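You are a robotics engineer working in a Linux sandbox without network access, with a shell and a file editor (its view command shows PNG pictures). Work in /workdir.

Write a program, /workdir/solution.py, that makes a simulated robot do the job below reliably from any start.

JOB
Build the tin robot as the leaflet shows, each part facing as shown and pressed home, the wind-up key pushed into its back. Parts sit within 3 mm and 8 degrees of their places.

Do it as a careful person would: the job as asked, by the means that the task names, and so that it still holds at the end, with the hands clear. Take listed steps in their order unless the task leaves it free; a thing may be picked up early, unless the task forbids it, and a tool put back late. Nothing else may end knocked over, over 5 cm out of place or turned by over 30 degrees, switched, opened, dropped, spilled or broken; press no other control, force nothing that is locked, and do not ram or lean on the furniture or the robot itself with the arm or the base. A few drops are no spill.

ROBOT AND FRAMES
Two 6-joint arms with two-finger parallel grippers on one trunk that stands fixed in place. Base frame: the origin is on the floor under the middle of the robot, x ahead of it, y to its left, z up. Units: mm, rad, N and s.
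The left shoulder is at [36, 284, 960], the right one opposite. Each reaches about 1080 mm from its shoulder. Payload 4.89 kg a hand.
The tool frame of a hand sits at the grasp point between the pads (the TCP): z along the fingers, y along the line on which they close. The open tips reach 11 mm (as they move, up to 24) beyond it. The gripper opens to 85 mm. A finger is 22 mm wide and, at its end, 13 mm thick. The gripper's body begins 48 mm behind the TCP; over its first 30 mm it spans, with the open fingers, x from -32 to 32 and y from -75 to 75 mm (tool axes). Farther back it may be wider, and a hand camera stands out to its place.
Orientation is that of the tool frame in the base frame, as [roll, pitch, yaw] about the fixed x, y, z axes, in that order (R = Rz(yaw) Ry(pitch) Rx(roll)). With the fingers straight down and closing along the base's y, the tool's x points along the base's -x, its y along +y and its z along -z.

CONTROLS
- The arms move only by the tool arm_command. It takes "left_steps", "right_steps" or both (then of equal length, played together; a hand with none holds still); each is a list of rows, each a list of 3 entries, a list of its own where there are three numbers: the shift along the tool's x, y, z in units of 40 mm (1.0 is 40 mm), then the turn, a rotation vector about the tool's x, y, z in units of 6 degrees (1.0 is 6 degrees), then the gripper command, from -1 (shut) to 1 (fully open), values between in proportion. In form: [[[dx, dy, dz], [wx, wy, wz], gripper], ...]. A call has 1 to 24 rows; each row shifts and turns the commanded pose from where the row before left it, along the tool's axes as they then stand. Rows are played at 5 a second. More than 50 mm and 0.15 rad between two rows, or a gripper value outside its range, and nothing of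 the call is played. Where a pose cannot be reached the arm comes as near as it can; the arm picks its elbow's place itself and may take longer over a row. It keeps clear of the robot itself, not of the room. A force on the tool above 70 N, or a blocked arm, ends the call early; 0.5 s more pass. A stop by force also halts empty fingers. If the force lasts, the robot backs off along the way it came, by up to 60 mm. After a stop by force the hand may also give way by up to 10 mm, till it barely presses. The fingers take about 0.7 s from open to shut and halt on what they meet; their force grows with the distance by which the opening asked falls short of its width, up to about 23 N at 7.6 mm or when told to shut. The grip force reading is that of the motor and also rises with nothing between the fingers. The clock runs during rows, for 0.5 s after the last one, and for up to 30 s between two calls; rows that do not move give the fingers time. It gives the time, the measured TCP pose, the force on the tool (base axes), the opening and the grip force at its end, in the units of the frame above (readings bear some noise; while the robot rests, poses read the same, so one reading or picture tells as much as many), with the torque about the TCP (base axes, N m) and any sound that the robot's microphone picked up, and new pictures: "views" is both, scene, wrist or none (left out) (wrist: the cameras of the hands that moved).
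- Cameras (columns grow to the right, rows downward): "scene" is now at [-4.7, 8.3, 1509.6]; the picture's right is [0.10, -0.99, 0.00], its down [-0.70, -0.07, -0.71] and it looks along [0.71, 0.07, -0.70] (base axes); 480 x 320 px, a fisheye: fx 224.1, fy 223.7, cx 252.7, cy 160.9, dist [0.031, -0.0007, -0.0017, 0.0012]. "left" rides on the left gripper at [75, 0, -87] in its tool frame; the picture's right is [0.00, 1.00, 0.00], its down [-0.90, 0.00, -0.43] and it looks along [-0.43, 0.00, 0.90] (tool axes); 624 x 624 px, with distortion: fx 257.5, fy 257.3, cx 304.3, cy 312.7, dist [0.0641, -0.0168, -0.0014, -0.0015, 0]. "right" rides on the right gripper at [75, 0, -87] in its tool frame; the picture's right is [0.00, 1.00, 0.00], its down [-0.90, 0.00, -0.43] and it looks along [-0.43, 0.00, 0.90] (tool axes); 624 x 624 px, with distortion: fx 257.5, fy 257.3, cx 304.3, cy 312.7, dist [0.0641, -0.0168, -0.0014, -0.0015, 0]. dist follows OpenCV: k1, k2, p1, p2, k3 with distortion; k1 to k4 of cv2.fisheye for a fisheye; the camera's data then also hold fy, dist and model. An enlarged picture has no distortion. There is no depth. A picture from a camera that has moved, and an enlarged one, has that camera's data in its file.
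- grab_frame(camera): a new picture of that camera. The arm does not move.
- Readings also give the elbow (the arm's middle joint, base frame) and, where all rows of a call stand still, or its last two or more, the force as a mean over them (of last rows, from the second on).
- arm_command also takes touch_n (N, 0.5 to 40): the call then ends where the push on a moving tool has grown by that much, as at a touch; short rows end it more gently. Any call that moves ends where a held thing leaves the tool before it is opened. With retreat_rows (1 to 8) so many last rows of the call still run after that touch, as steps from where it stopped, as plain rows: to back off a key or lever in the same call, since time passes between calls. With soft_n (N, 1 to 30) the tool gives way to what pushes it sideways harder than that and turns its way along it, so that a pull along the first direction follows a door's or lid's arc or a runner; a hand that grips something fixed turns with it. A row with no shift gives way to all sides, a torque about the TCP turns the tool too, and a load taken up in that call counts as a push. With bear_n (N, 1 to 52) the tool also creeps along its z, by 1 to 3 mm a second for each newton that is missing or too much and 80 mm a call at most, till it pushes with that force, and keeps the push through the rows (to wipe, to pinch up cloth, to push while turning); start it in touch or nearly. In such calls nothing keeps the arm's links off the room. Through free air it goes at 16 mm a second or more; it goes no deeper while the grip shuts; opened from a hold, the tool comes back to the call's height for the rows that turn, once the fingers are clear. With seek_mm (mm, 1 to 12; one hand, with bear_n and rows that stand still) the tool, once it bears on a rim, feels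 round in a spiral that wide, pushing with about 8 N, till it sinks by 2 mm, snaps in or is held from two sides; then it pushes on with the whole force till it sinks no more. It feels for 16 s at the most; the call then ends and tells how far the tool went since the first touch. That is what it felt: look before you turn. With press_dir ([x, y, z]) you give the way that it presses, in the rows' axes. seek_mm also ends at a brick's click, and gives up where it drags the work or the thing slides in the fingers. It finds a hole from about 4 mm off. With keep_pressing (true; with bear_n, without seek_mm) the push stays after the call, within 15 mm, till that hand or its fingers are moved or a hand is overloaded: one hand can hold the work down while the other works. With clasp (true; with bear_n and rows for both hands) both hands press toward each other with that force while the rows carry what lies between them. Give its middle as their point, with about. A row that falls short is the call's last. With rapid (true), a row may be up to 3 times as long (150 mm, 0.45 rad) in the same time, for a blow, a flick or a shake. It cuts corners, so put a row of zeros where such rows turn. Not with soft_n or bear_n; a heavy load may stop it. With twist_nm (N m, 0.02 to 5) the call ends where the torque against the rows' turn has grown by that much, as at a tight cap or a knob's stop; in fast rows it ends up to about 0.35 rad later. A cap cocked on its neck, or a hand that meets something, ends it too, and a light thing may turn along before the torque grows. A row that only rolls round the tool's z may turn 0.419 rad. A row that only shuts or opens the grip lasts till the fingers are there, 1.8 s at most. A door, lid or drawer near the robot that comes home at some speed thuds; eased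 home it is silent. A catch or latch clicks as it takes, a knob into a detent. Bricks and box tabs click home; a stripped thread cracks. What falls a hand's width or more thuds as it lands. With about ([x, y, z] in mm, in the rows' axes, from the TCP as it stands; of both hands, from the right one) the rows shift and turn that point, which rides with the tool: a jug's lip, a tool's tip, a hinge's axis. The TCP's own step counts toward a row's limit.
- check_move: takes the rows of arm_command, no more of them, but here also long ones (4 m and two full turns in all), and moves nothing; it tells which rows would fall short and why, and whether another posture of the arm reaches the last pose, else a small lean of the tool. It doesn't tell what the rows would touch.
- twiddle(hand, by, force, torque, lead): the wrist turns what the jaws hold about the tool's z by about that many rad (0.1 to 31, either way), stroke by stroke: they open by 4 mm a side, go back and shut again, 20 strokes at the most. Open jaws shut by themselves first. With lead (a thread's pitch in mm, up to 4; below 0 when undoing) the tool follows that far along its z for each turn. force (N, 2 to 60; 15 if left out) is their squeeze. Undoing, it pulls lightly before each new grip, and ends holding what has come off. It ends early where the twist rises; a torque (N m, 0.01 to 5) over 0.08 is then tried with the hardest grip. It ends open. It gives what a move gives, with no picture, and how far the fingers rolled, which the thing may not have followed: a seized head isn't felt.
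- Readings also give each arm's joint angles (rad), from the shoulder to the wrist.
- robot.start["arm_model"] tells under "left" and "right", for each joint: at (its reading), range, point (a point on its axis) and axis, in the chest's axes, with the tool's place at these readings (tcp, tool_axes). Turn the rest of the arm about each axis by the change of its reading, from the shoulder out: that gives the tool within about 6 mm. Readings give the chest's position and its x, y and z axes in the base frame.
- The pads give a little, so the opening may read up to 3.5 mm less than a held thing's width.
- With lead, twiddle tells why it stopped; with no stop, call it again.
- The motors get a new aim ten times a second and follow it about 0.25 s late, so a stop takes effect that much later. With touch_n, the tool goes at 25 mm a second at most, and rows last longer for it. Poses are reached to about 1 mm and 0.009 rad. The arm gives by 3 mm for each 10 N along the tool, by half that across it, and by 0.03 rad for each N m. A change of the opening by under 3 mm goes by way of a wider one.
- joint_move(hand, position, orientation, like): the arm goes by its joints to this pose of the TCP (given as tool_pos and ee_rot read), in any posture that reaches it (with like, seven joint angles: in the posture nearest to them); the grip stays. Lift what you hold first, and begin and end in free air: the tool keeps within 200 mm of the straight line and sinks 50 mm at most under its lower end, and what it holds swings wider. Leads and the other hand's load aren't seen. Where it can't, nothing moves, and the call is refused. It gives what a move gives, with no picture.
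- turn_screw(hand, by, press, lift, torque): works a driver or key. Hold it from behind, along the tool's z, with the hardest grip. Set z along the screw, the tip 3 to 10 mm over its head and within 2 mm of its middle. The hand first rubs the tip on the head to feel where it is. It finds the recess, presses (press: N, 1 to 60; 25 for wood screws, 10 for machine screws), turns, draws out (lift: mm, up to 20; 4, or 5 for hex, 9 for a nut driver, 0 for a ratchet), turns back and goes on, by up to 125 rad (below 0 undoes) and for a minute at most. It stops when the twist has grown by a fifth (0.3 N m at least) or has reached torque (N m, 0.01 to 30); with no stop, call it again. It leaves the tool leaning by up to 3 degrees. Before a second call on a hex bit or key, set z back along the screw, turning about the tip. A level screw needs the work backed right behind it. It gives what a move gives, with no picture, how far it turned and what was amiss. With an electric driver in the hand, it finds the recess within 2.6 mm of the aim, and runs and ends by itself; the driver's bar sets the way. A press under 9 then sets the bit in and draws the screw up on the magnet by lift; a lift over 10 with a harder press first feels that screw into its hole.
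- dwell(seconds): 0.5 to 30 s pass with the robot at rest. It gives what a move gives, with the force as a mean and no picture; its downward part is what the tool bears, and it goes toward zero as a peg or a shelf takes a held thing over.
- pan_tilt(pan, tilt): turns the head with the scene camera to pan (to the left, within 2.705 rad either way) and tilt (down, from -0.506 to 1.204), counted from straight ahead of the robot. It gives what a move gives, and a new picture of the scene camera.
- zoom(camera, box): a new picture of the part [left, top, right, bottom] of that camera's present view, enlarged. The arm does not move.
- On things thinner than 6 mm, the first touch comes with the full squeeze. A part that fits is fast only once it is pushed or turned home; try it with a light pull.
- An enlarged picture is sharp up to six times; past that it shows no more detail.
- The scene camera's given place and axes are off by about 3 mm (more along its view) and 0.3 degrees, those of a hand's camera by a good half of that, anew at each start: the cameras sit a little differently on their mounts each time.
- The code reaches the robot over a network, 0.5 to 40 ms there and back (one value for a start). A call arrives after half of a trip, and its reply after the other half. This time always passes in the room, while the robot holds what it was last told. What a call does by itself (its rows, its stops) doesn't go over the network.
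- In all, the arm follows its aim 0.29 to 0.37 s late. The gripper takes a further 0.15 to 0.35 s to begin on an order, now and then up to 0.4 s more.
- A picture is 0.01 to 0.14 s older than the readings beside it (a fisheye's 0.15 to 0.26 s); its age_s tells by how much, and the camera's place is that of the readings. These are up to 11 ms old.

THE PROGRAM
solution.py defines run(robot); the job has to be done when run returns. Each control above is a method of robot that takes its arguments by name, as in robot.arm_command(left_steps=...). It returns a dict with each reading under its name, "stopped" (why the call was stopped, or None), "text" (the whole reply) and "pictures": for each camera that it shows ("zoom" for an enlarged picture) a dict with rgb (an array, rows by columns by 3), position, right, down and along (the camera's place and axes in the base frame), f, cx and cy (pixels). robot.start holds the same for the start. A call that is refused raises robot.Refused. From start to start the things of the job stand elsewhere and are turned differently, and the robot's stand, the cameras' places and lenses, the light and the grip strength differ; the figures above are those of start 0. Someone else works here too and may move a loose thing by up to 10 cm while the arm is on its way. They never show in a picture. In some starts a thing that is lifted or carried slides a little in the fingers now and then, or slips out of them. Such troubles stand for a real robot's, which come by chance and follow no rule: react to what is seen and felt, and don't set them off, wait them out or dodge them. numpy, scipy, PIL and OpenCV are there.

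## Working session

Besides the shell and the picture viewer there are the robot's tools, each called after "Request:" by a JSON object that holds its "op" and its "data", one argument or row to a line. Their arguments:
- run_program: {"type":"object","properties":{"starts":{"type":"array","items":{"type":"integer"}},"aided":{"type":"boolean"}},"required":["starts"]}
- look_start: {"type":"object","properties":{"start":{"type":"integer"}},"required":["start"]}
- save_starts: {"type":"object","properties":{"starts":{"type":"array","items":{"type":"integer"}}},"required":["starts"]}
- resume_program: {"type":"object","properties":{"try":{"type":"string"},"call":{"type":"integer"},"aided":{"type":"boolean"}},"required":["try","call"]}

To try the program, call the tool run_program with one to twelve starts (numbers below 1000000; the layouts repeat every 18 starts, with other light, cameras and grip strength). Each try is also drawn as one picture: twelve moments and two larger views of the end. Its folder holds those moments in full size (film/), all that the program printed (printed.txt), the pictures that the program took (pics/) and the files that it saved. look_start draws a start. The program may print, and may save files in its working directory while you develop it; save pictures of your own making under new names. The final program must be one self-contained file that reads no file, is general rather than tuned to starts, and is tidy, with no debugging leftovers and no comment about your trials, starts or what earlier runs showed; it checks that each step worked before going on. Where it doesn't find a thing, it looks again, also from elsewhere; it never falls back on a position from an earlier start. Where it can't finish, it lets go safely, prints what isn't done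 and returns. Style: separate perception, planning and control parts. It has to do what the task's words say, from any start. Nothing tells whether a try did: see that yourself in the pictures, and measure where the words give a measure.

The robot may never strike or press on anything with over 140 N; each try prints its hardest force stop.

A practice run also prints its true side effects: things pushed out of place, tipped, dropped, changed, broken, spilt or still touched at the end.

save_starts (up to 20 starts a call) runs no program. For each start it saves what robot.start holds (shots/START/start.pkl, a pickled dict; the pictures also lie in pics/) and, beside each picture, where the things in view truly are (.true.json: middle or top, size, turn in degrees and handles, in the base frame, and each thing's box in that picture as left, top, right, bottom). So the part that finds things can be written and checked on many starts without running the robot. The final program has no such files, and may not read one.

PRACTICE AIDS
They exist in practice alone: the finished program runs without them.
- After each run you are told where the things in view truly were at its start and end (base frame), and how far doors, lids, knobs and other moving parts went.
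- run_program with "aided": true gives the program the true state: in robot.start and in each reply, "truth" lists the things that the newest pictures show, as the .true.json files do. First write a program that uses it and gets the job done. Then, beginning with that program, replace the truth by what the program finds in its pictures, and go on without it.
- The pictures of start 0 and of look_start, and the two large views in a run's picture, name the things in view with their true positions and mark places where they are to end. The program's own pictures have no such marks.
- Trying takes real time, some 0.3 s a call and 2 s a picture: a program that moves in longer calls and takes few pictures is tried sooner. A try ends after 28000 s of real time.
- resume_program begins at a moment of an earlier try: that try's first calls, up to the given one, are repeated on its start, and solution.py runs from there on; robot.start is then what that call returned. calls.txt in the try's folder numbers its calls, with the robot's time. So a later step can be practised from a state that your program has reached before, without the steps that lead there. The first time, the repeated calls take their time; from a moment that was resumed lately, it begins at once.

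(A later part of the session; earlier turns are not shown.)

```bash
cd /workdir; cat src/c_find.py src/d_plan.py
```

```text
COLOURS = ('steel', 'cream', 'black', 'brass', 'yellow', 'orange', 'red', 'green', 'blue')
TWO_FACED = {'feet': 0, 'hip': 0, 'chest': 0, 'yoke': 0, 'head': 0, 'panel': -6.8}
# For parts that are much alike in front and behind: a coloured mark on one face, and the plain surface beside it.
BADGES = {
    'hip': (circle(3, -30.3, (0, 0, 10), 'y', -1), circle(3, -30.3, (24, 0, 10), 'y', -1)),
    'chest': (circle(5.7, 25.6, (0, 0, 30), 'y'), circle(11, 25.6, (0, 0, 30), 'y')),
    'yoke': (circle(1.5, -25.4, (0, 0, 26.3), 'y', -1), circle(1.5, -25.4, (22, 0, 26.3), 'y', -1)),
    'head': (circle(5.5, -20.2, (11, 0, 22.5), 'y', -1), circle(9.5, -20.2, (11, 0, 22.5), 'y', -1)),
}
LEAFLET_SIZE, LEAFLET_LEAN = (420.0, 297.0), np.radians(29)


def ramp(value, low, high):
    return np.clip((value - low) / (high - low), 0, 1)


def pixel_grid(view, stride=1):
    steps = np.arange(0, len(view.rgb), stride)
    return np.stack(np.meshgrid(steps, steps), -1)


def tints(view):
    """Each pixel against the table's wood: red over green, green over blue, and brightness (logarithms)."""
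    ground = view.onto(pixel_grid(view, 6))
    table = (ground[..., 0] > 620) & (ground[..., 0] < 960) & (np.abs(ground[..., 1]) < 540)
    wood = np.median(view.smooth[::6, ::6][table | (table.mean() < 0.2)], axis=0)
    level = np.log((view.smooth + 0.06 * wood) / (1.06 * wood))
    return level[..., 0] - level[..., 1], level[..., 1] - level[..., 2], level.max(2)


def colour_maps(view):
    """For each of the COLOURS, how well (0 to 255) each pixel agrees with it."""
    warm, gold, light = tints(view)
    green = ramp(-warm, 0.1, 0.22) * ramp(gold, -0.14, -0.04)
    blue = ramp(-gold, 0.12, 0.26) * ramp(-warm, 0.04, 0.14)
    ruddy, golden = ramp(warm, 0.14, 0.32), ramp(gold, 0.12, 0.35)
    red = ruddy * ramp(warm - gold, -0.6, 0.0)
    orange = ramp(warm - 0.07 * gold, 0.16, 0.3) * golden
    grey = (1 - np.max([green, blue, ruddy, ramp(gold, 0.25, 0.5)], 0))
    unlike_wood = np.maximum(ramp(np.abs(light), 0.08, 0.25), ramp(-gold, 0.04, 0.1))
    pale = grey * (0.4 + 0.4 * unlike_wood) * ramp(light, -1.5, -0.8)
    black = grey * np.maximum(ramp(-light, 0.2, 0.7), 0.7 * ramp(-gold, 0.08, 0.16))
    brass = (1 - orange) * (1 - green) * np.maximum(ramp(gold, 0.05, 0.25), 0.5 * grey * unlike_wood)
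    yellow = golden * (1 - orange) * (1 - green)
    return (255 * np.stack([pale, pale, black, brass, yellow, orange, red, green, blue])).astype(np.uint8)


def skin_samples(shape, eye):
    """Visible skin points, their colour numbers, and weights that let small patches count too."""
    skin, colour, facing = shape.surface(eye)
    names, which, counts = np.unique(colour, return_inverse=True, return_counts=True)
    return skin, np.array([COLOURS.index(name) for name in names], int)[which], facing / np.sqrt(counts[which])


@functools.lru_cache(maxsize=None)
def templates(kind, rest, elevation):
    """A part in one of its rests at many yaws, seen from +x: yaws, edge points and directions, skin points and colours."""
    def spread(weight, count):
        return np.searchsorted(np.cumsum(weight), (np.arange(count) + 0.5) * weight.sum() / count)

    @functools.lru_cache(maxsize=None)
    def aspect(sector):
        eye = shape.middle + apply(turn(z=-sector * np.pi / 10) @ turn(y=-elevation), (400, 0, 0)) @ lie[:3, :3]
        points, direction, weight = shape.outline(eye, 1.5)
        skin, colour, share = skin_samples(shape, eye)
        edge, spot = spread(weight, 48), spread(share, 20)
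        return points[edge] - shape.middle, direction[edge], skin[spot] - shape.middle, colour[spot]

    shape, lie, rows = SHAPES[kind], rests(kind)[rest], []
    for yaw in [0.0] if Thing(kind, lie).spins else np.arange(0, 2 * np.pi, min(5 / shape.radius, 0.2)):
        *vectors, colour = aspect(round(yaw * 10 / np.pi) % 20)
        rows.append((yaw, *(v @ (turn(z=yaw) @ lie)[:3, :3].T for v in vectors), colour))
    return [np.array(column) for column in zip(*rows)]


def proposals(view, kinds, allowed, toppled=False, cell=48.0):
    """Parts (upright, or also toppled) that may lie in a view where allowed(points) holds, each with a rough score."""
    def lookup(offsets, layer):
        return offsets.round().astype(np.int32) @ np.int32((1, span)) + np.int32(layer * span ** 2)

    size, pad = len(view.rgb), 200
    span = size + 2 * pad
    scale = view.focal / view.local(view.onto(pixel_grid(view)))[..., 2].astype(np.float32)
    near = (255 / (1 + (view.edge_distance / (2.2 * scale)) ** 4)).astype(np.uint8)
    maps = np.pad(np.concatenate([near, colour_maps(view)]), ((0, 0), (pad, pad), (pad, pad)), constant_values=64).ravel()
    warm, gold, light = tints(view)
    busy = cv2.blur((view.edge_distance.min(0) < 1).astype(np.float32), (25, 25)) > 0.06
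    busy |= (np.hypot(warm, gold) > 0.2) | (light < -0.5)
    spots = view.onto(pixel_grid(view, 4)[busy[::4, ::4]], TABLE_Z + 10)
    cells, counts = np.unique(spots[allowed(spots), :2] // cell, axis=0, return_counts=True)
    steps = np.arange(0, cell, 3.0) - cell / 2
    grid = np.stack(np.meshgrid(steps, steps, [0]), -1).reshape(-1, 3)
    guises = [(kind, rest) for kind in kinds for rest in range(len(rests(kind)) if toppled else 1)]
    for (x, y), (kind, rest) in itertools.product((cells[counts > 3] + 0.5) * cell, guises):
        lying = Thing(kind, rests(kind)[rest])
        centre = np.array([x, y, TABLE_Z + lying.middle[2]])
        places = centre + grid
        places = places[view.inside(view.project(places), 8) & allowed(places)]
        if not len(places):
            continue
        ray = view.eye - centre
        azimuth = np.arctan2(ray[1], ray[0])
        yaws, points, direction, skin, colour = templates(kind, rest, 0.35 * round(np.arcsin(ray[2] / norm(ray)) / 0.35))
        pose, origin = shift(*centre) @ turn(z=azimuth), view.project(centre)
        base = lookup(view.project(places) + pad, 0)
        tinted = lookup(view.project(apply(pose, skin)) - origin, 8 + colour)
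        if maps.take(base[::3, None, None] + tinted[::3], mode='clip').mean(2).max() < 90:
            continue
        pixels, normals = view.normals(apply(pose, points).reshape(-1, 3), direction.reshape(-1, 3) @ pose[:3, :3].T)
        edged = lookup(pixels - origin, orientation(normals)).reshape(len(yaws), -1)
        rough = maps.take(base[:, None, None] + edged[:, ::4], mode='clip').sum(2, dtype=np.int16)
        i, j = np.unravel_index(np.argsort(rough, axis=None)[-250:], rough.shape)
        score = np.sqrt(np.prod([maps.take(base[i, None] + t[j], mode='clip').mean(1) for t in (edged, tinted)], 0)) / 255
        k = score.argmax()
        if score[k] > 0.42:
            yield score[k], Thing(kind, shift(*places[i[k]]) @ turn(z=azimuth + yaws[j[k]]) @ shift(*-lying.middle) @ lying.pose)


def likeness(thing, views, blockers=()):
    """How well the pictures confirm a thing's edges and colours, from 0 to 1."""
    sums = np.zeros((2, 2))
    for view in views:
        if view.inside(view.project(thing.middle)):
            scale = view.scale(thing.middle)
            points, direction, weight = visible_edges([thing], view, blockers, 1.5)
            sums[0] += scale * view.edge_match(*view.normals(points, direction), 1.5 * scale) @ weight, scale * weight.sum()
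            skin, colour, weight = skin_samples(thing.shape, apply(inv(thing.pose), view.eye))
            skin = apply(thing.pose, skin)
            seen = view.unhidden(skin, [t for t in blockers if t is not thing])
            u, v = view.project(skin[seen]).round().astype(int).T
            sums[1] += colour_maps(view)[colour[seen], v, u] / 255 @ weight[seen], weight[seen].sum()
    return float(np.sqrt(np.prod(sums[:, 0] / (sums[:, 1] + (5, 0.3)))))


def badge_evidence(thing, view, blockers):
    """Above zero if a picture shows a part's mark where its pose has it, below zero if the mark is not there."""
    colours = []
    for points, _ in BADGES[thing.kind]:
        points = apply(thing.pose, points)
        u, v = view.project(points[view.unhidden(points, {thing, *blockers})]).round().astype(int).T
        if len(u) < len(points) / 2:
            return 0.0
        colours.append(np.log(np.median(view.smooth[v, u], axis=0) + 0.05))
    return norm(colours[0] - colours[1]) - 0.5


def crosswise_line(views, ahead, skew, length, evidence):
    """The stretch of this length on the table, running left to right, that has most evidence: its pose and score."""
    x, yaw, y = np.meshgrid(np.arange(*ahead, 3.0), np.arange(-skew, skew, 0.012), np.arange(-546, 547, 21.0), indexing='ij')
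    points = np.stack([x - y * np.tan(yaw), y, np.full_like(x, TABLE_Z)], -1)
    score = np.zeros(x.shape)
    for view in views:
        seen = view.inside(view.project(points), 15)
        at = points[seen]
        edge = view.edge_match(*view.normals(at, np.array([0, 1.0, 0])), 4.0)
        before, behind = (view.project(at + step).round().astype(int).clip(0, len(view.rgb) - 1).T[::-1]
                          for step in ((-7, 0, 0), (6, 0, 0)))
        change = [tint[tuple(behind)] - tint[tuple(before)] for tint in tints(view)]
        score[seen] = np.maximum(score[seen], edge * evidence(*change))
    score = uniform_filter1d(score, round(length / 21), mode='constant')
    best = np.unravel_index(score.argmax(), score.shape)
    return on_table(*points[best][:2], yaw[best]), score[best]


class Room:
    """The table's front edge and the leaflet that leans at its back, as wide views show them."""

    def __init__(self, views):
        edge, score = crosswise_line(views, (520, 720), 0.024, 900, lambda warm, gold, light: ramp(light, -0.1, 0.3))
        self.front = edge[0, 3] if score > 0.4 else min(view.onto(pixel_grid(view, 60))[..., 0].min() for view in views)
        self.leaflet, _ = crosswise_line(views, (880, 1160), 0.24, LEAFLET_SIZE[0], lambda warm, gold, light: ramp(-gold, 0.02, 0.12))
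        half, height = LEAFLET_SIZE[0] / 2 + 20, LEAFLET_SIZE[1]
        board = Boxes.of([((-3, 120), (-half, half), (-60, height + 5))]).at(self.leaflet @ turn(y=LEAFLET_LEAN))
        self.boxes = Boxes.join([board, Boxes.of([((20, 220), (-half, half), (0, 30))]).at(self.leaflet)])

    def holds(self, points, margin=0.0):
        """Which points lie over the open table, by this margin."""
        local = apply(inv(self.leaflet), points)
        covered = (local[..., 0] > -margin) & (np.abs(local[..., 1]) < LEAFLET_SIZE[0] / 2 + 10 + margin)
        return ~covered & (points[..., 0] > self.front + margin) & (points[..., 0] < 1200) & (np.abs(points[..., 1]) < 560 - margin)


def on_its_rest(thing, distance, angle):
    """A group in which a part only slides and turns on the table."""
    return Group([thing], (distance, distance, 0.01, 1e-4, 1e-4, 1e-4 if thing.spins else angle), shift(*thing.middle))


def turned_round(thing):
    """A trial copy of a part, turned by half a turn about the vertical."""
    centre = shift(*apply(thing.pose, (0, TWO_FACED.get(thing.kind, 0), thing.shape.middle[2])))
    return Thing(thing.kind, centre @ turn(z=np.pi) @ inv(centre) @ thing.pose)


def polish(thing, views, blockers):
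    """Fit a part on the table to each of its best views alone; returns its likeness."""
    pixels = {view: view.project(apply(thing.pose, thing.shape.skin)) for view in views}
    room = {view: min(pixels[view].min(), len(view.rgb) - pixels[view].max()) for view in views}
    views, found = [view for view in views if room[view] >= min(0, max(room.values()))], []
    for view in sorted(views, key=lambda view: -view.scale(thing.middle))[:3]:
        copy = Thing(thing.kind, thing.pose)
        seek(on_its_rest(copy, 2.5, 0.06), [view], blockers, 240)
        found.append((likeness(copy, [view], blockers), view.scale(copy.middle), copy.pose))
    scores, scales, poses = zip(*found)
    thing.pose = poses[np.argmax(scores)]
    return np.average(scores, weights=scales)


def find_parts(views, wanted, allowed, known=(), toppled=False):
    """Look for the wanted kinds (with repeats) beside the known things; returns finds with their likeness."""
    def priority(score, thing):
        return -score - 0.03 * np.log(thing.shape.radius / 10) - 0.02 * thing.upright

    wanted, found, polished = list(wanted), {}, []
    rough = [p for view in views for p in proposals(view, sorted(set(wanted)), allowed, toppled)]
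    queue = [(priority(score + 0.05, thing), k, None, thing) for k, (score, thing) in enumerate(rough)]
    heapq.heapify(queue)
    while queue and wanted:
        _, k, score, thing = heapq.heappop(queue)
        if thing.kind not in wanted or boxes_of([thing]).gap(boxes_of([*found, *known])) < -3:
            continue
        if score is not None:
            found[thing] = score
            wanted.remove(thing.kind)
        elif not any(kind == thing.kind and np.abs(apply(pose, thing.shape.skin) - apply(thing.pose, thing.shape.skin)).max() < 5
                     for kind, pose in polished):
            score = polish(thing, views, [*found, *known])
            if score > 0.4 and (thing.kind in TWO_FACED or not thing.upright):
                other = turned_round(thing)
                if (rival := polish(other, views, [*found, *known])) > score:
                    score, thing = rival, other
            polished.append((thing.kind, thing.pose))
            if score > 0.5:
                heapq.heappush(queue, (priority(score, thing), k, score, thing))
    return found


# ----------------------------------------------------------------- planning

DOWN = np.diag([-1.0, 1.0, -1.0, 1.0])
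MIRROR = np.diag([1.0, -1.0, 1.0, 1.0])
SHOULDER = np.array([60.0, 420.0, 960.0])
JOINT_RANGE = np.array([[-2.9, 2.9], [-1.6, 1.9], [0.2, 2.75], [-1.08, 4.7], [0.3, 2.84], [-2.98, 2.98]])


def tool_at(point, yaw=0.0, tilt=0.0):
    """A tool pose, fingers down. The camera looks toward yaw; tilt swings the fingers that way."""
    return shift(*point) @ turn(z=yaw) @ turn(y=-tilt) @ DOWN


def viewpoint(target, yaw, elevation, distance):
    """The tool pose whose camera looks at the target, toward yaw and down by elevation."""
    tool = tool_at((0, 0, 0), yaw, np.pi / 2 - 0.4457 - elevation)
    return shift(*(target - apply(tool @ CAMERA_IN_TOOL, (0, 0, distance)))) @ tool


def solve_arm(hand, tool):
    """Joint angles (elbow up) and the boxes of wrist and forearm; None beyond reach."""
    if hand == 'right':
        tool = MIRROR @ tool @ MIRROR
    x, z = tool[:3, 0], tool[:3, 2]
    wrist = tool[:3, 3] - 242.1 * z - SHOULDER
    if np.hypot(*wrist[:2]) < 200:
        return None
    heading = np.arctan2(wrist[1], wrist[0]) + np.arcsin(134 / np.hypot(*wrist[:2]))
    out, side = np.array([[np.cos(heading), np.sin(heading), 0], [-np.sin(heading), np.cos(heading), 0]])
    axis = np.array([-z[2] * side[1], z[2] * side[0], z[0] * side[1] - z[1] * side[0]])
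    bend = np.arctan2(norm(axis), -z @ side)
    axis /= norm(axis) + 1e-9
    knuckle = wrist - 100 * axis
    cosine = ((knuckle @ out) ** 2 + knuckle[2] ** 2 - 425 ** 2 - 392 ** 2) / (2 * 425 * 392)
    if abs(cosine) > 1:
        return None
    elbow = np.arccos(cosine)
    lift = np.arctan2(knuckle @ out, knuckle[2]) - np.arctan2(392 * np.sin(elbow), 425 + 392 * cosine)
    roll = np.arctan2(-tool[:3, 1] @ axis, -x @ axis)
    joints = np.array([-heading, lift, elbow, lift + elbow + np.arctan2(axis[2], axis @ out), bend, roll])
    if (joints < JOINT_RANGE[:, 0]).any() or (joints > JOINT_RANGE[:, 1]).any():
        return None
    forearm = np.sin(lift + elbow) * out + (0, 0, np.cos(lift + elbow))
    across = np.cos(lift + elbow) * out - (0, 0, np.sin(lift + elbow))
    third = axis[2] * out - (0, 0, axis @ out)
    centres = SHOULDER + np.array([wrist - 55 * axis, knuckle + 60 * side, knuckle + 127 * side - 196 * forearm])
    axes = np.array([[axis, side, third], [axis, side, third], [forearm, side, across]])
    halves = np.array([[100, 41, 41], [42, 125, 42], [235, 50, 50]], float)
    flip = (1, -1, 1) if hand == 'right' else 1
    return joints, Boxes(centres * flip, axes * flip, halves)


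class Boxes:
    """Oriented boxes: centres, axes (as rows) and half sizes."""

    def __init__(self, centres, axes, halves):
        self.centres, self.axes, self.halves = centres, axes, halves

    @classmethod
    def of(cls, blocks):
        spans = np.sort(np.array(blocks, float).reshape(-1, 3, 2), axis=2)
        return cls(spans.mean(2), np.tile(np.eye(3), (len(spans), 1, 1)), np.diff(spans)[..., 0] / 2)

    @classmethod
    def join(cls, groups):
        groups = [cls.of([]), *groups]
        return cls(*(np.concatenate([getattr(g, name) for g in groups]) for name in ('centres', 'axes', 'halves')))

    def at(self, pose):
        return Boxes(apply(pose, self.centres), self.axes @ pose[:3, :3].T, self.halves)

    def gap(self, other, enough=40.0):
        """The clearance to other boxes by separating axes, up to enough."""
        own = np.einsum('nk,nkj->nj', self.halves, np.abs(self.axes))
        theirs = np.einsum('nk,nkj->nj', other.halves, np.abs(other.axes))
        apart = other.centres - self.centres[:, None]
        i, j = np.nonzero((np.abs(apart) - own[:, None] - theirs).max(2) < enough)
        if not len(i):
            return enough
        a, b = self.axes[i], other.axes[j]
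        crossed = np.cross(a[:, :, None], b[:, None]).reshape(-1, 9, 3)
        size = norm(crossed, axis=2, keepdims=True)
        ways = np.concatenate([a, b, np.where(size > 0.05, crossed / (size + 1e-9), a[:, :1])], 1)
        gaps = np.abs(np.einsum('nwj,nj->nw', ways, apart[i, j]))
        gaps -= np.einsum('nwk,nk->nw', np.abs(ways @ a.transpose(0, 2, 1)), self.halves[i])
        gaps -= np.einsum('nwk,nk->nw', np.abs(ways @ b.transpose(0, 2, 1)), other.halves[j])
        return min(enough, gaps.max(1).min())


def rough_boxes(kind):
    """A few boxes around a part, in its own frame."""
    shape = SHAPES[kind]
    groups = {'feet': [(0, 3), (1,), (4,), (2,), (5,)], 'yoke': [(0,), (1,), (5, 8), (6, 9)], 'arm': [(0,), range(1, 10)],
              'key': [(0,), (1,), (2, 3)], 'chest': [(1, 5), (0, 4, 8)], 'head': [(0, 3, 4, 7), (1, 2, 6)],
              'aerial': [(0,), (1, 2)], 'hip': [(0, 1), (2, 4)]}.get(kind, [range(len(shape.solids))])
    clouds = [np.vstack([shape.solids[k][1] for k in group]) for group in groups]
    return Boxes.of([np.c_[cloud.min(0), cloud.max(0)] for cloud in clouds])


PART_BOXES = {kind: rough_boxes(kind) for kind in SHAPES}
TABLE_BOX = Boxes.of([((400, 1600), (-1500, 1500), (TABLE_Z - 300, TABLE_Z))])


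def boxes_of(things):
    return Boxes.join([PART_BOXES[thing.kind].at(thing.pose) for thing in things])


def lean_and_yaw(tool):
    """A tool's orientation as a turn about the vertical followed by a lean."""
    z = tool[:3, 2]
    lean = np.array([z[1], -z[0], 0]) * np.arccos(np.clip(-z[2], -1, 1)) / (np.hypot(z[0], z[1]) + 1e-9)
    return lean, yaw_of(turn(*-lean) @ tool @ DOWN)


def between(start, end, step=45.0, angle=0.14, laps=0):
    """Poses on the straight way from start (left out) to end; laps adds full turns of yaw."""
    (lean_a, yaw_a), (lean_b, yaw_b) = lean_and_yaw(start), lean_and_yaw(end)
    spin = wrap(yaw_b - yaw_a) + 2 * np.pi * laps
    way = end[:3, 3] - start[:3, 3]
    count = int(max(norm(way) / step, np.hypot(spin, norm(lean_b - lean_a)) * 1.05 / angle)) + 1
    return [shift(*start[:3, 3] + s * way) @ turn(*lean_a + s * (lean_b - lean_a)) @ turn(z=yaw_a + s * spin) @ DOWN
            for s in np.arange(1, count + 1) / count]


def detours(hand, start, end):
    """Lists of stops between start and end, the plainest first: none, over the top, or by way of open air."""
    def raised(tool, height):
        """The pose lifted to a height, and drawn in toward the shoulder as far as the reach asks."""
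        inward = (SHOULDER * (1, sign, 1) - tool[:3, 3]) * (1, 1, 0)
        poses = [shift(*inward * share + (0, 0, max(height - tool[2, 3], 0))) @ tool for share in np.arange(0, 0.3, 0.02)]
        return next((pose for pose in poses if solve_arm(hand, pose)), poses[0])

    sign = 1 if hand == 'left' else -1
    yield []
    for z in (860, 900, 950, 1000, 1050, 1100):
        yield [raised(start, z), raised(end, z)]
    for z, (x, y) in itertools.product((900, 1000, 1060), ((640, 300), (560, 120), (760, 330), (520, 0))):
        yield [raised(start, z), tool_at((x, sign * y, z + 30)), raised(end, z)]


def path_through(hand, corners, pace):
    """Poses so many mm apart along the corners, turning the way that the wrist's travel allows."""
    path = []
    for a, b in zip(corners, corners[1:]):
        if np.abs(a - b).max() > 1e-3:
            solved, laps = [solve_arm(hand, pose) for pose in (a, b)], 0
            if all(solved):
                roll = (solved[1][0][5] - solved[0][0][5]) * (1 if hand == 'left' else -1)
                laps = round((roll - wrap(lean_and_yaw(b)[1] - lean_and_yaw(a)[1])) / (2 * np.pi))
            path += between(a, b, pace, laps=laps)
    return path or corners[-1:]


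def clearance(hand, tool, carried, obstacles, enough=40.0):
    """Least gap of the arm and of what it carries (boxes in the tool frame); None beyond reach."""
    solved = solve_arm(hand, tool)
    return solved and Boxes.join([solved[1], carried.at(tool)]).gap(obstacles, enough)


def find_route(hand, start, end, carried, obstacles, margin, pace, lanes):
    """A path, by one of the lanes if it can, on which the arm keeps its margin, or as much as it has near the ends."""
    ends = [(pose[:3, 3], clearance(hand, pose, carried, obstacles) or 0.0) for pose in (start, end)]
    if not solve_arm(hand, end):
        return None
    for stops in itertools.chain(lanes, detours(hand, start, end)):
        path, roll, before = path_through(hand, [start, *stops, end], pace), None, start
        for pose in path:
            solved = solve_arm(hand, pose)
            if not solved or (roll is not None and abs(solved[0][5] - roll) > 1):
                break
            roll = solved[0][5]
            tests = between(before, pose, step=18.0, angle=0.16)
            needs = [min(margin, *(gap - 1 + 0.03 * norm(t[:3, 3] - p) for p, gap in ends)) for t in tests]
            if solved[1].gap(obstacles) < needs[-1] or \
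                    any(carried.at(t).gap(obstacles, margin) < need for t, need in zip(tests, needs)):
                break
            before = pose
        else:
            return path
    return None
```

```bash
cd /workdir; cat src/e_grasp.py src/f_control.py
```

```text
# The grip for fitting a part: its closing axis, the width there, the height of the fingertips, and its place.
Grip = collections.namedtuple('Grip', 'axis width height x y', defaults=(0.0, 0.0))
GRIPS = {
    'feet': Grip('x', 52, 60, 0, 6.2), 'lamp': Grip('x', 17.9, 2), 'leg': Grip('y', 30, 30),
    'hip': Grip('y', 57, 2.5, 0, -1.6), 'motor': Grip('y', 27.8, 22), 'chest': Grip('y', 50, 42),
    'panel': Grip('x', 40.2, 25.5, 0, -14.6), 'key': Grip('x', 38.8, 1.5, 0, 25), 'yoke': Grip('y', 10.4, 31.7),
    'arm': Grip('y', 27.8, 17), 'collar': Grip('y', 28.1, 1.5), 'head': Grip('y', 39.6, 14),
    'beacon': Grip('y', 19.8, 2), 'aerial': Grip('y', 12, 2, 4, 0),
}

# A step: the part's seat in the frame of the feet, how deep it goes in, the most force (N) to use
# on its catch (none if it has no catch), and the side from which it comes.
Step = collections.namedtuple('Step', 'kind seat depth catch side', defaults=(0, (0, 0, 1)))
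STEPS = [
    Step('feet', np.eye(4), 0),
    *(Step('lamp', shift(s * 22, -25, 15.9), 7, 26) for s in SIDES),
    *(Step('leg', shift(s * 22, 6.2, 15.9), 66) for s in SIDES),
    Step('hip', shift(0, 6.2, 70), 12, 26),
    Step('motor', shift(0, 6.2, 86.2), 8),
    Step('chest', shift(0, 6.2, 86), 8, 26),
    Step('panel', shift(0, -19.7, 98.3), 23.2),
    Step('key', shift(0, 31.7, 109), 34.5, 0, (0, 1, 0)),
    Step('yoke', shift(0, 6.2, 125.7), 22.3, 26),
    *(Step('arm', shift(s * 52.4, 6.2, 130.7), 10, 12) for s in SIDES),
    Step('collar', shift(0, 6.2, 155.7), 20.6),
    Step('head', shift(0, 6.2, 164.7), 11.6, 26),
    Step('beacon', shift(0, 6.2, 200.7), 7, 26),
    *(Step('aerial', shift(s * 18.6, 6.2, 200.7) @ turn(z=np.pi * (s < 0)), 7, 20) for s in SIDES),
]
PARTS = [step.kind for step in STEPS]
YAWS = np.arange(8) * np.pi / 4
LIFT = shift(z=82)
OVER_PARTS = TABLE_BOX.at(shift(z=66))

# A grasp: pose is the part's pose, turned by its symmetry, and grip the tool's pose in that frame.
Grasp = collections.namedtuple('Grasp', 'hand pose grip width opening')


@functools.lru_cache(maxsize=None)
def hand_boxes(width):
    return Boxes.of(hand_blocks(width))


def across(axis, flip, angle=0.0):
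    """The tool's orientation when it closes along one of a part's axes, swung about that axis from straight above."""
    return turn(**{axis: angle}) @ turn(x=np.pi / 2 * (axis == 'z')) @ tool_at((0, 0, 0), flip + np.pi / 2 * (axis == 'x'))


def fitting_grips(kind):
    """The grip for fitting, either way round: its cost, the tool's pose in the part's frame, and the width."""
    grip = GRIPS[kind]
    place = shift(grip.x, grip.y, grip.height + fingertip(grip.width))
    return [(0.0, place @ across(grip.axis, flip), grip.width) for flip in (0.0, np.pi)]


@functools.lru_cache(maxsize=None)
def pinches(kind, axis, angle, flip):
    """Where pads from one direction hold a part squarely: their frame, and each pinch's cost, fingertip place and width."""
    shape, span = SHAPES[kind], 100
    frame = shift(*shape.centre) @ across(axis, flip, angle)
    cloud = apply(inv(frame), shape.cloud)
    sides = np.full((2, 2 * span, 2 * span), -99.0)
    for side, sign in zip(sides, SIDES):
        np.maximum.at(side, tuple(cloud[:, ::2].round().astype(int).T + span), sign * cloud[:, 1])
    low, high = maximum_filter(sides, (1, 27, 41))
    thickness = maximum_filter(sides, (1, 3, 3)).sum(0)
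    held, well_held = (maximum_filter(thickness, pad) > low + high - 0.3 for pad in ((17, 31), (7, 25)))
    x, tip = np.mgrid[-span:span, 18 - span:18 + span]
    nearest = np.where(sides[0] > -99, tip - 18, span).min(1)
    clear = tip < np.minimum(minimum_filter1d(nearest, 45) + 38, nearest.min() + 56)[:, None]
    cost = np.abs(x) / 10 + np.abs(tip - 8) / 20 + ~well_held + np.abs(high - low) / 20
    good = held & clear & (low + high > 9) & (low + high < 76)
    return frame, cost[good], np.stack([x, (high - low) / 2, tip], -1)[good], (low + high)[good]


def carrying_grips(kind, start, end):
    """Grips that take a part from one pose on the table and leave it at another, or within 2.5 mm above it."""
    count = 24 if start[2, :3] @ end[2, :3] > 0.9 else 48
    for axis, k, flip in itertools.product('xz' if kind in ROUND else 'xyz', range(count), (0.0, np.pi)):
        angle = 2 * np.pi * k / count
        way = across(axis, flip, angle)
        if all((pose @ way)[2, 2] < -0.48 and abs((pose @ way)[2, 1]) < 0.18 for pose in (start, end)):
            frame, cost, tips, widths = pinches(kind, axis, angle, flip)
            for tool, least in ((start @ frame, 1.6), (end @ frame, -2.5)):
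                lowest = apply(tool, tips)[:, 2] - TABLE_Z - 11 * abs(tool[2, 0]) - (widths / 2 + 16) * abs(tool[2, 1])
                tilt = np.arccos(min(-tool[2, 2], 1))
                cost = cost + tilt * (1 + 2 * tilt) + np.where(lowest > least, 0.5 * (2 - lowest).clip(0), np.inf)
            for _ in range(2):
                if np.isfinite(cost).any():
                    best = cost.argmin()
                    grip = frame @ shift(*tips[best] - (0, 0, fingertip(widths[best])))
                    if all(practicable(pose @ grip, widths[best] + 12) for pose in (start, end)):
                        yield 1 + cost[best], grip, widths[best]
                    cost = np.where(norm(tips - tips[best], axis=1) < 14, np.inf, cost)


def rightings(thing):
    """Rests nearer to upright that one grip can bring a part to; failing those, poses from which it tips that way."""
    def gains(poses):
        poses = sorted((p for p in poses if p[2, 2] > min(thing.pose[2, 2] + 0.45, 0.99)), key=lambda p: -p[2, 2])
        return [pose for pose in poses if any(carrying_grips(thing.kind, thing.pose, on_table(0, 0) @ pose))]

    angles = np.radians([105, -105, 90, -90, 75, -75])
    tipped = [thing.pose @ turn(**{axis: angle}) for axis in 'xy' for angle in angles]
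    return gains(rests(thing.kind)) or gains(laid(thing.kind, pose) for pose in tipped)[:2]


def strain(hand, tool):
    """How awkward a pose is for the arm; None near the end of its reach or of the wrist's travel."""
    solved = solve_arm(hand, tool)
    if not solved or solved[0][2] < 0.36 or abs(solved[0][5]) > 2.85:
        return None
    return abs(solved[0][5]) + 0.5 / solved[0][2]


def access(hand, tool, opening, obstacles):
    """The clearance of an open hand that comes straight down to this pose; below zero where it cannot."""
    boxes = hand_boxes(round(opening))
    poses = [shift(z=s * LIFT[2, 3]) @ tool for s in (0, 0.5, 1)]
    if strain(hand, poses[0]) is None or strain(hand, poses[-1]) is None or \
            Boxes.join([Boxes.of(hand_blocks(opening)[:4]).at(tool), solve_arm(hand, tool)[1]]).gap(TABLE_BOX) < 12:
        return -1.0
    return min(clearance(hand, pose, boxes, obstacles, 15.0) or -1.0 for pose in poses)


def practicable(tool, opening):
    """Whether an arm can hold the tool at this height and lean at all, given a handy spot and yaw."""
    poses = (shift(740, 300) @ turn(z=yaw) @ shift(*-tool[:2, 3]) @ tool for yaw in YAWS)
    return any(access('left', pose, opening, Boxes.of([])) > 0 for pose in poses)


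def grasps(thing, grips, obstacles):
    """Ways to take a part with these grips, and their costs."""
    spins = 12 if thing.spins else 2 if thing.kind == 'motor' and thing.upright else 1
    for (cost, grip, width), hand, spin in itertools.product(grips, HANDS, range(spins)):
        pose = thing.pose @ turn(z=2 * np.pi * spin / spins)
        for play in (10, 6, 4):
            opening = min(width + 2 * play, OPEN)
            room = access(hand, pose @ grip, opening, obstacles)
            if room > 0.4 * play:
                yield cost + strain(hand, pose @ grip) + 20 / room + (10 - play) / 2, Grasp(hand, pose, grip, width, opening)
            if room > 0.4 * play or room <= -1 and strain(hand, pose @ grip) is None:
                break


def withdrawn(step, distance):
    """A part's pose in the frame of the feet, so far short of its seat."""
    return shift(*np.multiply(step.side, distance)) @ step.seat


def toy_at(feet, count):
    """The toy of so many parts with its feet at this pose."""
    return [Thing(step.kind, feet @ step.seat) for step in STEPS[:count]]


class World:
    """What the robot believes: the room, the loose parts, and the toy as far as it is built."""

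    def __init__(self, room):
        self.room, self.loose, self.toy, self.site = room, [], [], None

    @property
    def things(self):
        return self.loose + self.toy

    @property
    def missing(self):
        return collections.Counter(PARTS) - collections.Counter(thing.kind for thing in self.things)

    @property
    def stand(self):
        """The pose of the toy's feet, or where they are to be."""
        return self.toy[0].pose if self.toy else self.site

    def others(self, thing):
        return [other for other in self.things if other is not thing]

    def obstacles(self, but=None, toy=None):
        things = [thing for thing in self.loose if thing is not but] + (self.toy if toy is None else toy)
        return Boxes.join([boxes_of(things), self.room.boxes])

    def fitting_grasps(self, thing, step, toy=None):
        """Grasps, with their costs, by which a part can be taken from where it is and seated."""
        for cost, grasp in grasps(thing, fitting_grips(thing.kind) if thing.upright else (), self.obstacles(thing.origin, toy)):
            stages = (step.seat, shift(z=50 * step.side[1]) @ withdrawn(step, step.depth + 16))
            strains = [strain(grasp.hand, self.stand @ stage @ grasp.grip) for stage in stages]
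            if None not in strains:
                yield cost + strains[0], grasp

    def ready(self, thing):
        """Whether a part can be fitted from where it is once its turn has come."""
        count = max(k for k, kind in enumerate(PARTS) if kind == thing.kind)
        return any(self.fitting_grasps(thing, STEPS[count], toy_at(self.stand, count)))

    def choose_site(self):
        """The place for the toy, facing the robot, that has fewest parts in its way."""
        def cost(site):
            distances = np.array([norm((thing.middle - site[:3, 3])[:2]) - thing.shape.radius / 2
                                  for thing in self.loose if thing.kind != 'feet'])
            return ramp(-distances, -125, -75).sum() + abs(site[1, 3]) / 70 + max(self.room.front + 130 - site[0, 3], 0) / 30

        self.site = min((on_table(x, y, -np.pi / 2) for x in range(660, 731, 10) for y in range(-60, 61, 15)), key=cost)

    def in_the_way(self):
        """Loose parts that lie on the site, or so near it that the growing toy would shut them in."""
        yard = Boxes.of([((-68, 68), (-62, 58), (0, 60))]).at(self.stand)
        return [thing for thing in self.loose if thing.kind != 'feet' and (
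            boxes_of([thing]).gap(yard) < 0 or norm((thing.middle - self.stand[:3, 3])[:2]) < 170 and not self.ready(thing))]

    def free_spots(self, thing, rest):
        """For spots of open table, the handiest first: poses there from which a part can be fitted or righted."""
        def useful(placed):
            return self.ready(placed) if placed.upright else not placed.resting or any(grasps(placed, righting, others))

        others, lying = self.obstacles(thing), Thing(thing.kind, on_table(0, 0) @ rest)
        righting = [grip for better in (() if lying.upright else rightings(lying))
                    for grip in carrying_grips(thing.kind, lying.pose, on_table(0, 0) @ better)]
        spots = np.array([(x, y, TABLE_Z) for x in range(620, 900, 30) for y in range(-480, 481, 30)], float)
        spots = spots[self.room.holds(spots, thing.shape.radius + 35) & (norm(spots - self.stand[:3, 3], axis=1) > 175)]
        cost = norm(spots - thing.middle, axis=1) + 2 * np.abs(spots[:, 0] - self.room.front - 170)
        for spot in spots[np.argsort(cost)] if righting or lying.upright or not lying.resting else ():
            placed = [Thing(thing.kind, on_table(*spot[:2], yaw) @ shift(*-lying.middle[:2]) @ rest, thing) for yaw in YAWS]
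            poses = [t.pose for t in placed if boxes_of([t]).gap(others) > 34 and useful(t)]
            if poses:
                yield poses

    def plan_move(self, thing, rest, spots):
        """A grasp, and a pose in this rest among the spots to which it can bring a part; or None."""
        obstacles = self.obstacles(thing)
        grips = list(carrying_grips(thing.kind, thing.pose, on_table(0, 0) @ rest))
        grips += fitting_grips(thing.kind) if thing.upright else []
        options = sorted(grasps(thing, grips, obstacles), key=lambda option: option[0])[:40]
        for poses in itertools.islice(spots, 25 if options else 0):
            plans = [(cost + awkward + norm(rotvec(pose @ inv(grasp.pose))) / 2, grasp, pose)
                     for pose, (cost, grasp) in itertools.product(poses, options)
                     if (awkward := strain(grasp.hand, pose @ grasp.grip)) is not None]
            for _, grasp, pose in sorted(plans, key=lambda plan: plan[0]):
                if access(grasp.hand, pose @ grasp.grip, grasp.opening, obstacles) > 6:
                    return grasp, pose
        return None

    def plan_betterment(self, thing):
        """A move that stands a part up where it can be fitted from, else one toward that, else of a neighbour."""
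        neighbours = sorted(self.loose, key=lambda other: norm(other.middle - thing.middle))
        for part in (other for other in neighbours if norm(other.middle - thing.middle) < 130):
            for rest in [np.eye(4)] if part.upright else rightings(part) + [laid(part.kind, part.pose)]:
                spots = (poses for poses in self.free_spots(part, rest)
                         if part is thing or norm((poses[0][:3, 3] - thing.middle)[:2]) > 170)
                if plan := self.plan_move(part, rest, spots):
                    return part, *plan
        return None

    def lanes(self, start, end, load):
        """Lists of stops that keep a load low and over open table till it is near the end, the clearest first."""
        def stop(point, height):
            return shift(*point - last, height - end[2, 3]) @ end

        first, last = start[:2, 3], end[:2, 3]
        bends = (first + last) / 2 + 45.0 * np.array(list(itertools.product(range(-4, 5), repeat=2)))
        shares, cost = np.linspace(0, 1, 15)[:, None, None], 0
        for origin in (first, last):
            track = origin + shares * (bends - origin)
            risk = 2.0 * ~self.room.holds(np.insert(track, 2, TABLE_Z, axis=2), 50)
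            for thing in self.things[:len(self.loose) + 1]:
                risk += ramp(thing.shape.radius + load.shape.radius - norm(track - thing.middle[:2], axis=2), -20, 15)
            cost = cost + (1 + 6 * risk.mean(0)) * norm(bends - origin, axis=1)
        for bend, distance in itertools.product(bends[np.argsort(cost)[:6]], (110, 170)):
            foot = last + (bend - last) * min(distance / (norm(bend - last) + 1), 1)
            yield [stop(bend, start[2, 3]), stop(foot, start[2, 3]), stop(foot, max(start[2, 3], end[2, 3]))]


# ------------------------------------------------------------------ control

class Trouble(Exception):
    """A step did not go as planned."""


class Hand:
    """One arm with its gripper and camera. Its load, if any, has the pose hold in the tool frame."""

    def __init__(self, body, name):
        self.body, self.name, self.sign = body, name, 1 if name == 'left' else -1
        self.lens = body.robot.start['pictures'][name]
        self.error, self.offset, self.looks = np.zeros(7), np.zeros(3), 0
        self.asked = OPEN
        self.load = self.hold = self.grasp = None

    def reading(self, name):
        return self.body.state[f'{self.name}_{name}']

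    @property
    def other(self):
        return self.body.hands[HANDS[self.name == HANDS[0]]]

    @property
    def tool(self):
        """The tool's pose as read, brought in line with the camera's."""
        pose = shift(*self.offset + self.reading('tool_pos'))
        pose[:3, :3] = Rotation.from_euler('xyz', self.reading('ee_rot')).as_matrix()
        return pose

    @property
    def width(self):
        return self.reading('grip_width')

    @property
    def carried(self):
        """Boxes round the hand and its load, in the tool frame."""
        if self.load:
            return Boxes.join([hand_boxes(round(self.width)), PART_BOXES[self.load.kind].at(self.hold)])
        return Boxes.join([hand_boxes(round(self.width)), hand_boxes(round(self.asked))])

    @property
    def bulk(self):
        """Ample boxes round the forearm, the hand and its load."""
        solved = solve_arm(self.name, self.tool)
        boxes = Boxes.join([self.carried.at(self.tool), *(solved[1:] if solved else ())])
        return Boxes(boxes.centres, boxes.axes, boxes.halves + 14)

    def check_load(self):
        """Notice a load that has left the fingers, or that hangs in them by a thinner place."""
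        load = self.load
        if load and self.width < self.grasp.width - 5:
            top = apply(self.hold, load.shape.points)[:, 2].min()
            self.hold = shift(z=max(fingertip(self.width) - 3 - top, 0)) @ self.hold
            self.load, self.grasp = load if self.width > 1.5 else None, self.grasp._replace(width=self.width)
            raise Trouble(f'the {load.kind} slipped')

    def rows(self, path):
        rows, before = [], self.tool
        for pose in path:
            step = inv(before) @ pose
            rows.append([(step[:3, 3] / 40).tolist(), (rotvec(step) / np.radians(6)).tolist(), 2 * self.asked / OPEN - 1])
            before = pose
        return rows

    def play(self, path, **options):
        """Follow a path; returns why the arm stopped early, or None."""
        while path:
            stopped = self.body.command({self.name: self.rows(path[:24])}, **options)
            if stopped:
                return stopped
            path = path[24:] and between(self.tool, path[24]) + path[25:]
        return None

    def glide(self, *legs, **options):
        """Go straight along legs, each a pose and the mm a row; a compliant call lands more exactly than a plain one."""
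        path = [self.tool]
        for pose, step in legs:
            path += between(path[-1], pose, step)
        return self.play(path[1:], soft_n=30, **options)

    def rise(self, height):
        self.glide((shift(z=height) @ self.tool, 20))

    def settle(self, target, within=0.45):
        for _ in range(3):
            off = inv(target) @ self.tool
            if norm(off[:2, 3]) < within and abs(off[2, 3]) < 2 * within and norm(rotvec(off)) < 0.01:
                break
            self.glide((target, 12))

    def fingers(self, width):
        self.asked = float(np.clip(width, 0, OPEN))
        if abs(self.width - self.asked) > 1:
            self.play([self.tool] * 2)

    def bear(self, force, rows=5, **options):
        """Press along the tool's z."""
        self.play([self.tool] * rows, bear_n=force, **options)

    def look(self, point, radius):
        """An enlarged picture of the ball around a point."""
        local = apply(inv(self.tool @ CAMERA_IN_TOOL), point)
        flat = local[:2] / max(local[2], 20)
        k1, k2 = self.lens['dist'][:2]
        spread = min(flat @ flat, 2.0)
        bent = flat * (1 + k1 * spread + k2 * spread ** 2)
        size = len(self.lens['rgb'])
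        half = int(np.clip(radius / max(local[2], 20) * self.lens['f'] * np.sqrt(1 + spread), size / 12, size / 2 - 1))
        u, v = np.clip(bent * self.lens['f'] + (self.lens['cx'], self.lens['cy']), half, size - half).astype(int).tolist()
        reply = self.body.call('zoom', camera=self.name, box=[u - half, v - half, u + half, v + half])
        self.looks += 1
        self.offset = self.offset + (reply['pictures']['zoom']['position'] - (self.tool @ CAMERA_IN_TOOL)[:3, 3]) / self.looks
        hands = [(hand.name, hand.tool, hand.width) for hand in self.body.hands.values()]
        return View(reply['pictures']['zoom'], self.name, self.error, hands)


class Body:
    """The robot with its latest readings and the sounds that it has heard."""

    def __init__(self, robot):
        self.robot, self.state, self.sounds = robot, robot.start, set()
        self.hands = {name: Hand(self, name) for name in HANDS}

    def call(self, control, **arguments):
        try:
            reply = getattr(self.robot, control)(**arguments)
        except self.robot.Refused as refusal:
            raise Trouble(f'a call was refused: {refusal}') from refusal
        self.sounds.update(re.findall(r'\w+', ' '.join(re.findall(r'heard:(.*)', reply['text']))))
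        return reply

    def command(self, rows, **options):
        """Play rows for one or both hands; returns why the arms stopped early, or None."""
        self.state = self.call('arm_command', **{name + '_steps': r for name, r in rows.items()}, **options)
        for hand in self.hands.values():
            hand.check_load()
        return self.state['stopped']

    def together(self, goals):
        """Move both hands straight to their goals through open air."""
        paths = {name: between(self.hands[name].tool, goal) for name, goal in goals.items()}
        count = max(map(len, paths.values())) + 2
        for first in range(0, count, 24):
            rows = {name: self.hands[name].rows((path + path[-1:] * count)[first:min(first + 24, count)])
                    for name, path in paths.items()}
            if self.command(rows):
                raise Trouble('an arm was stopped in open air')
```

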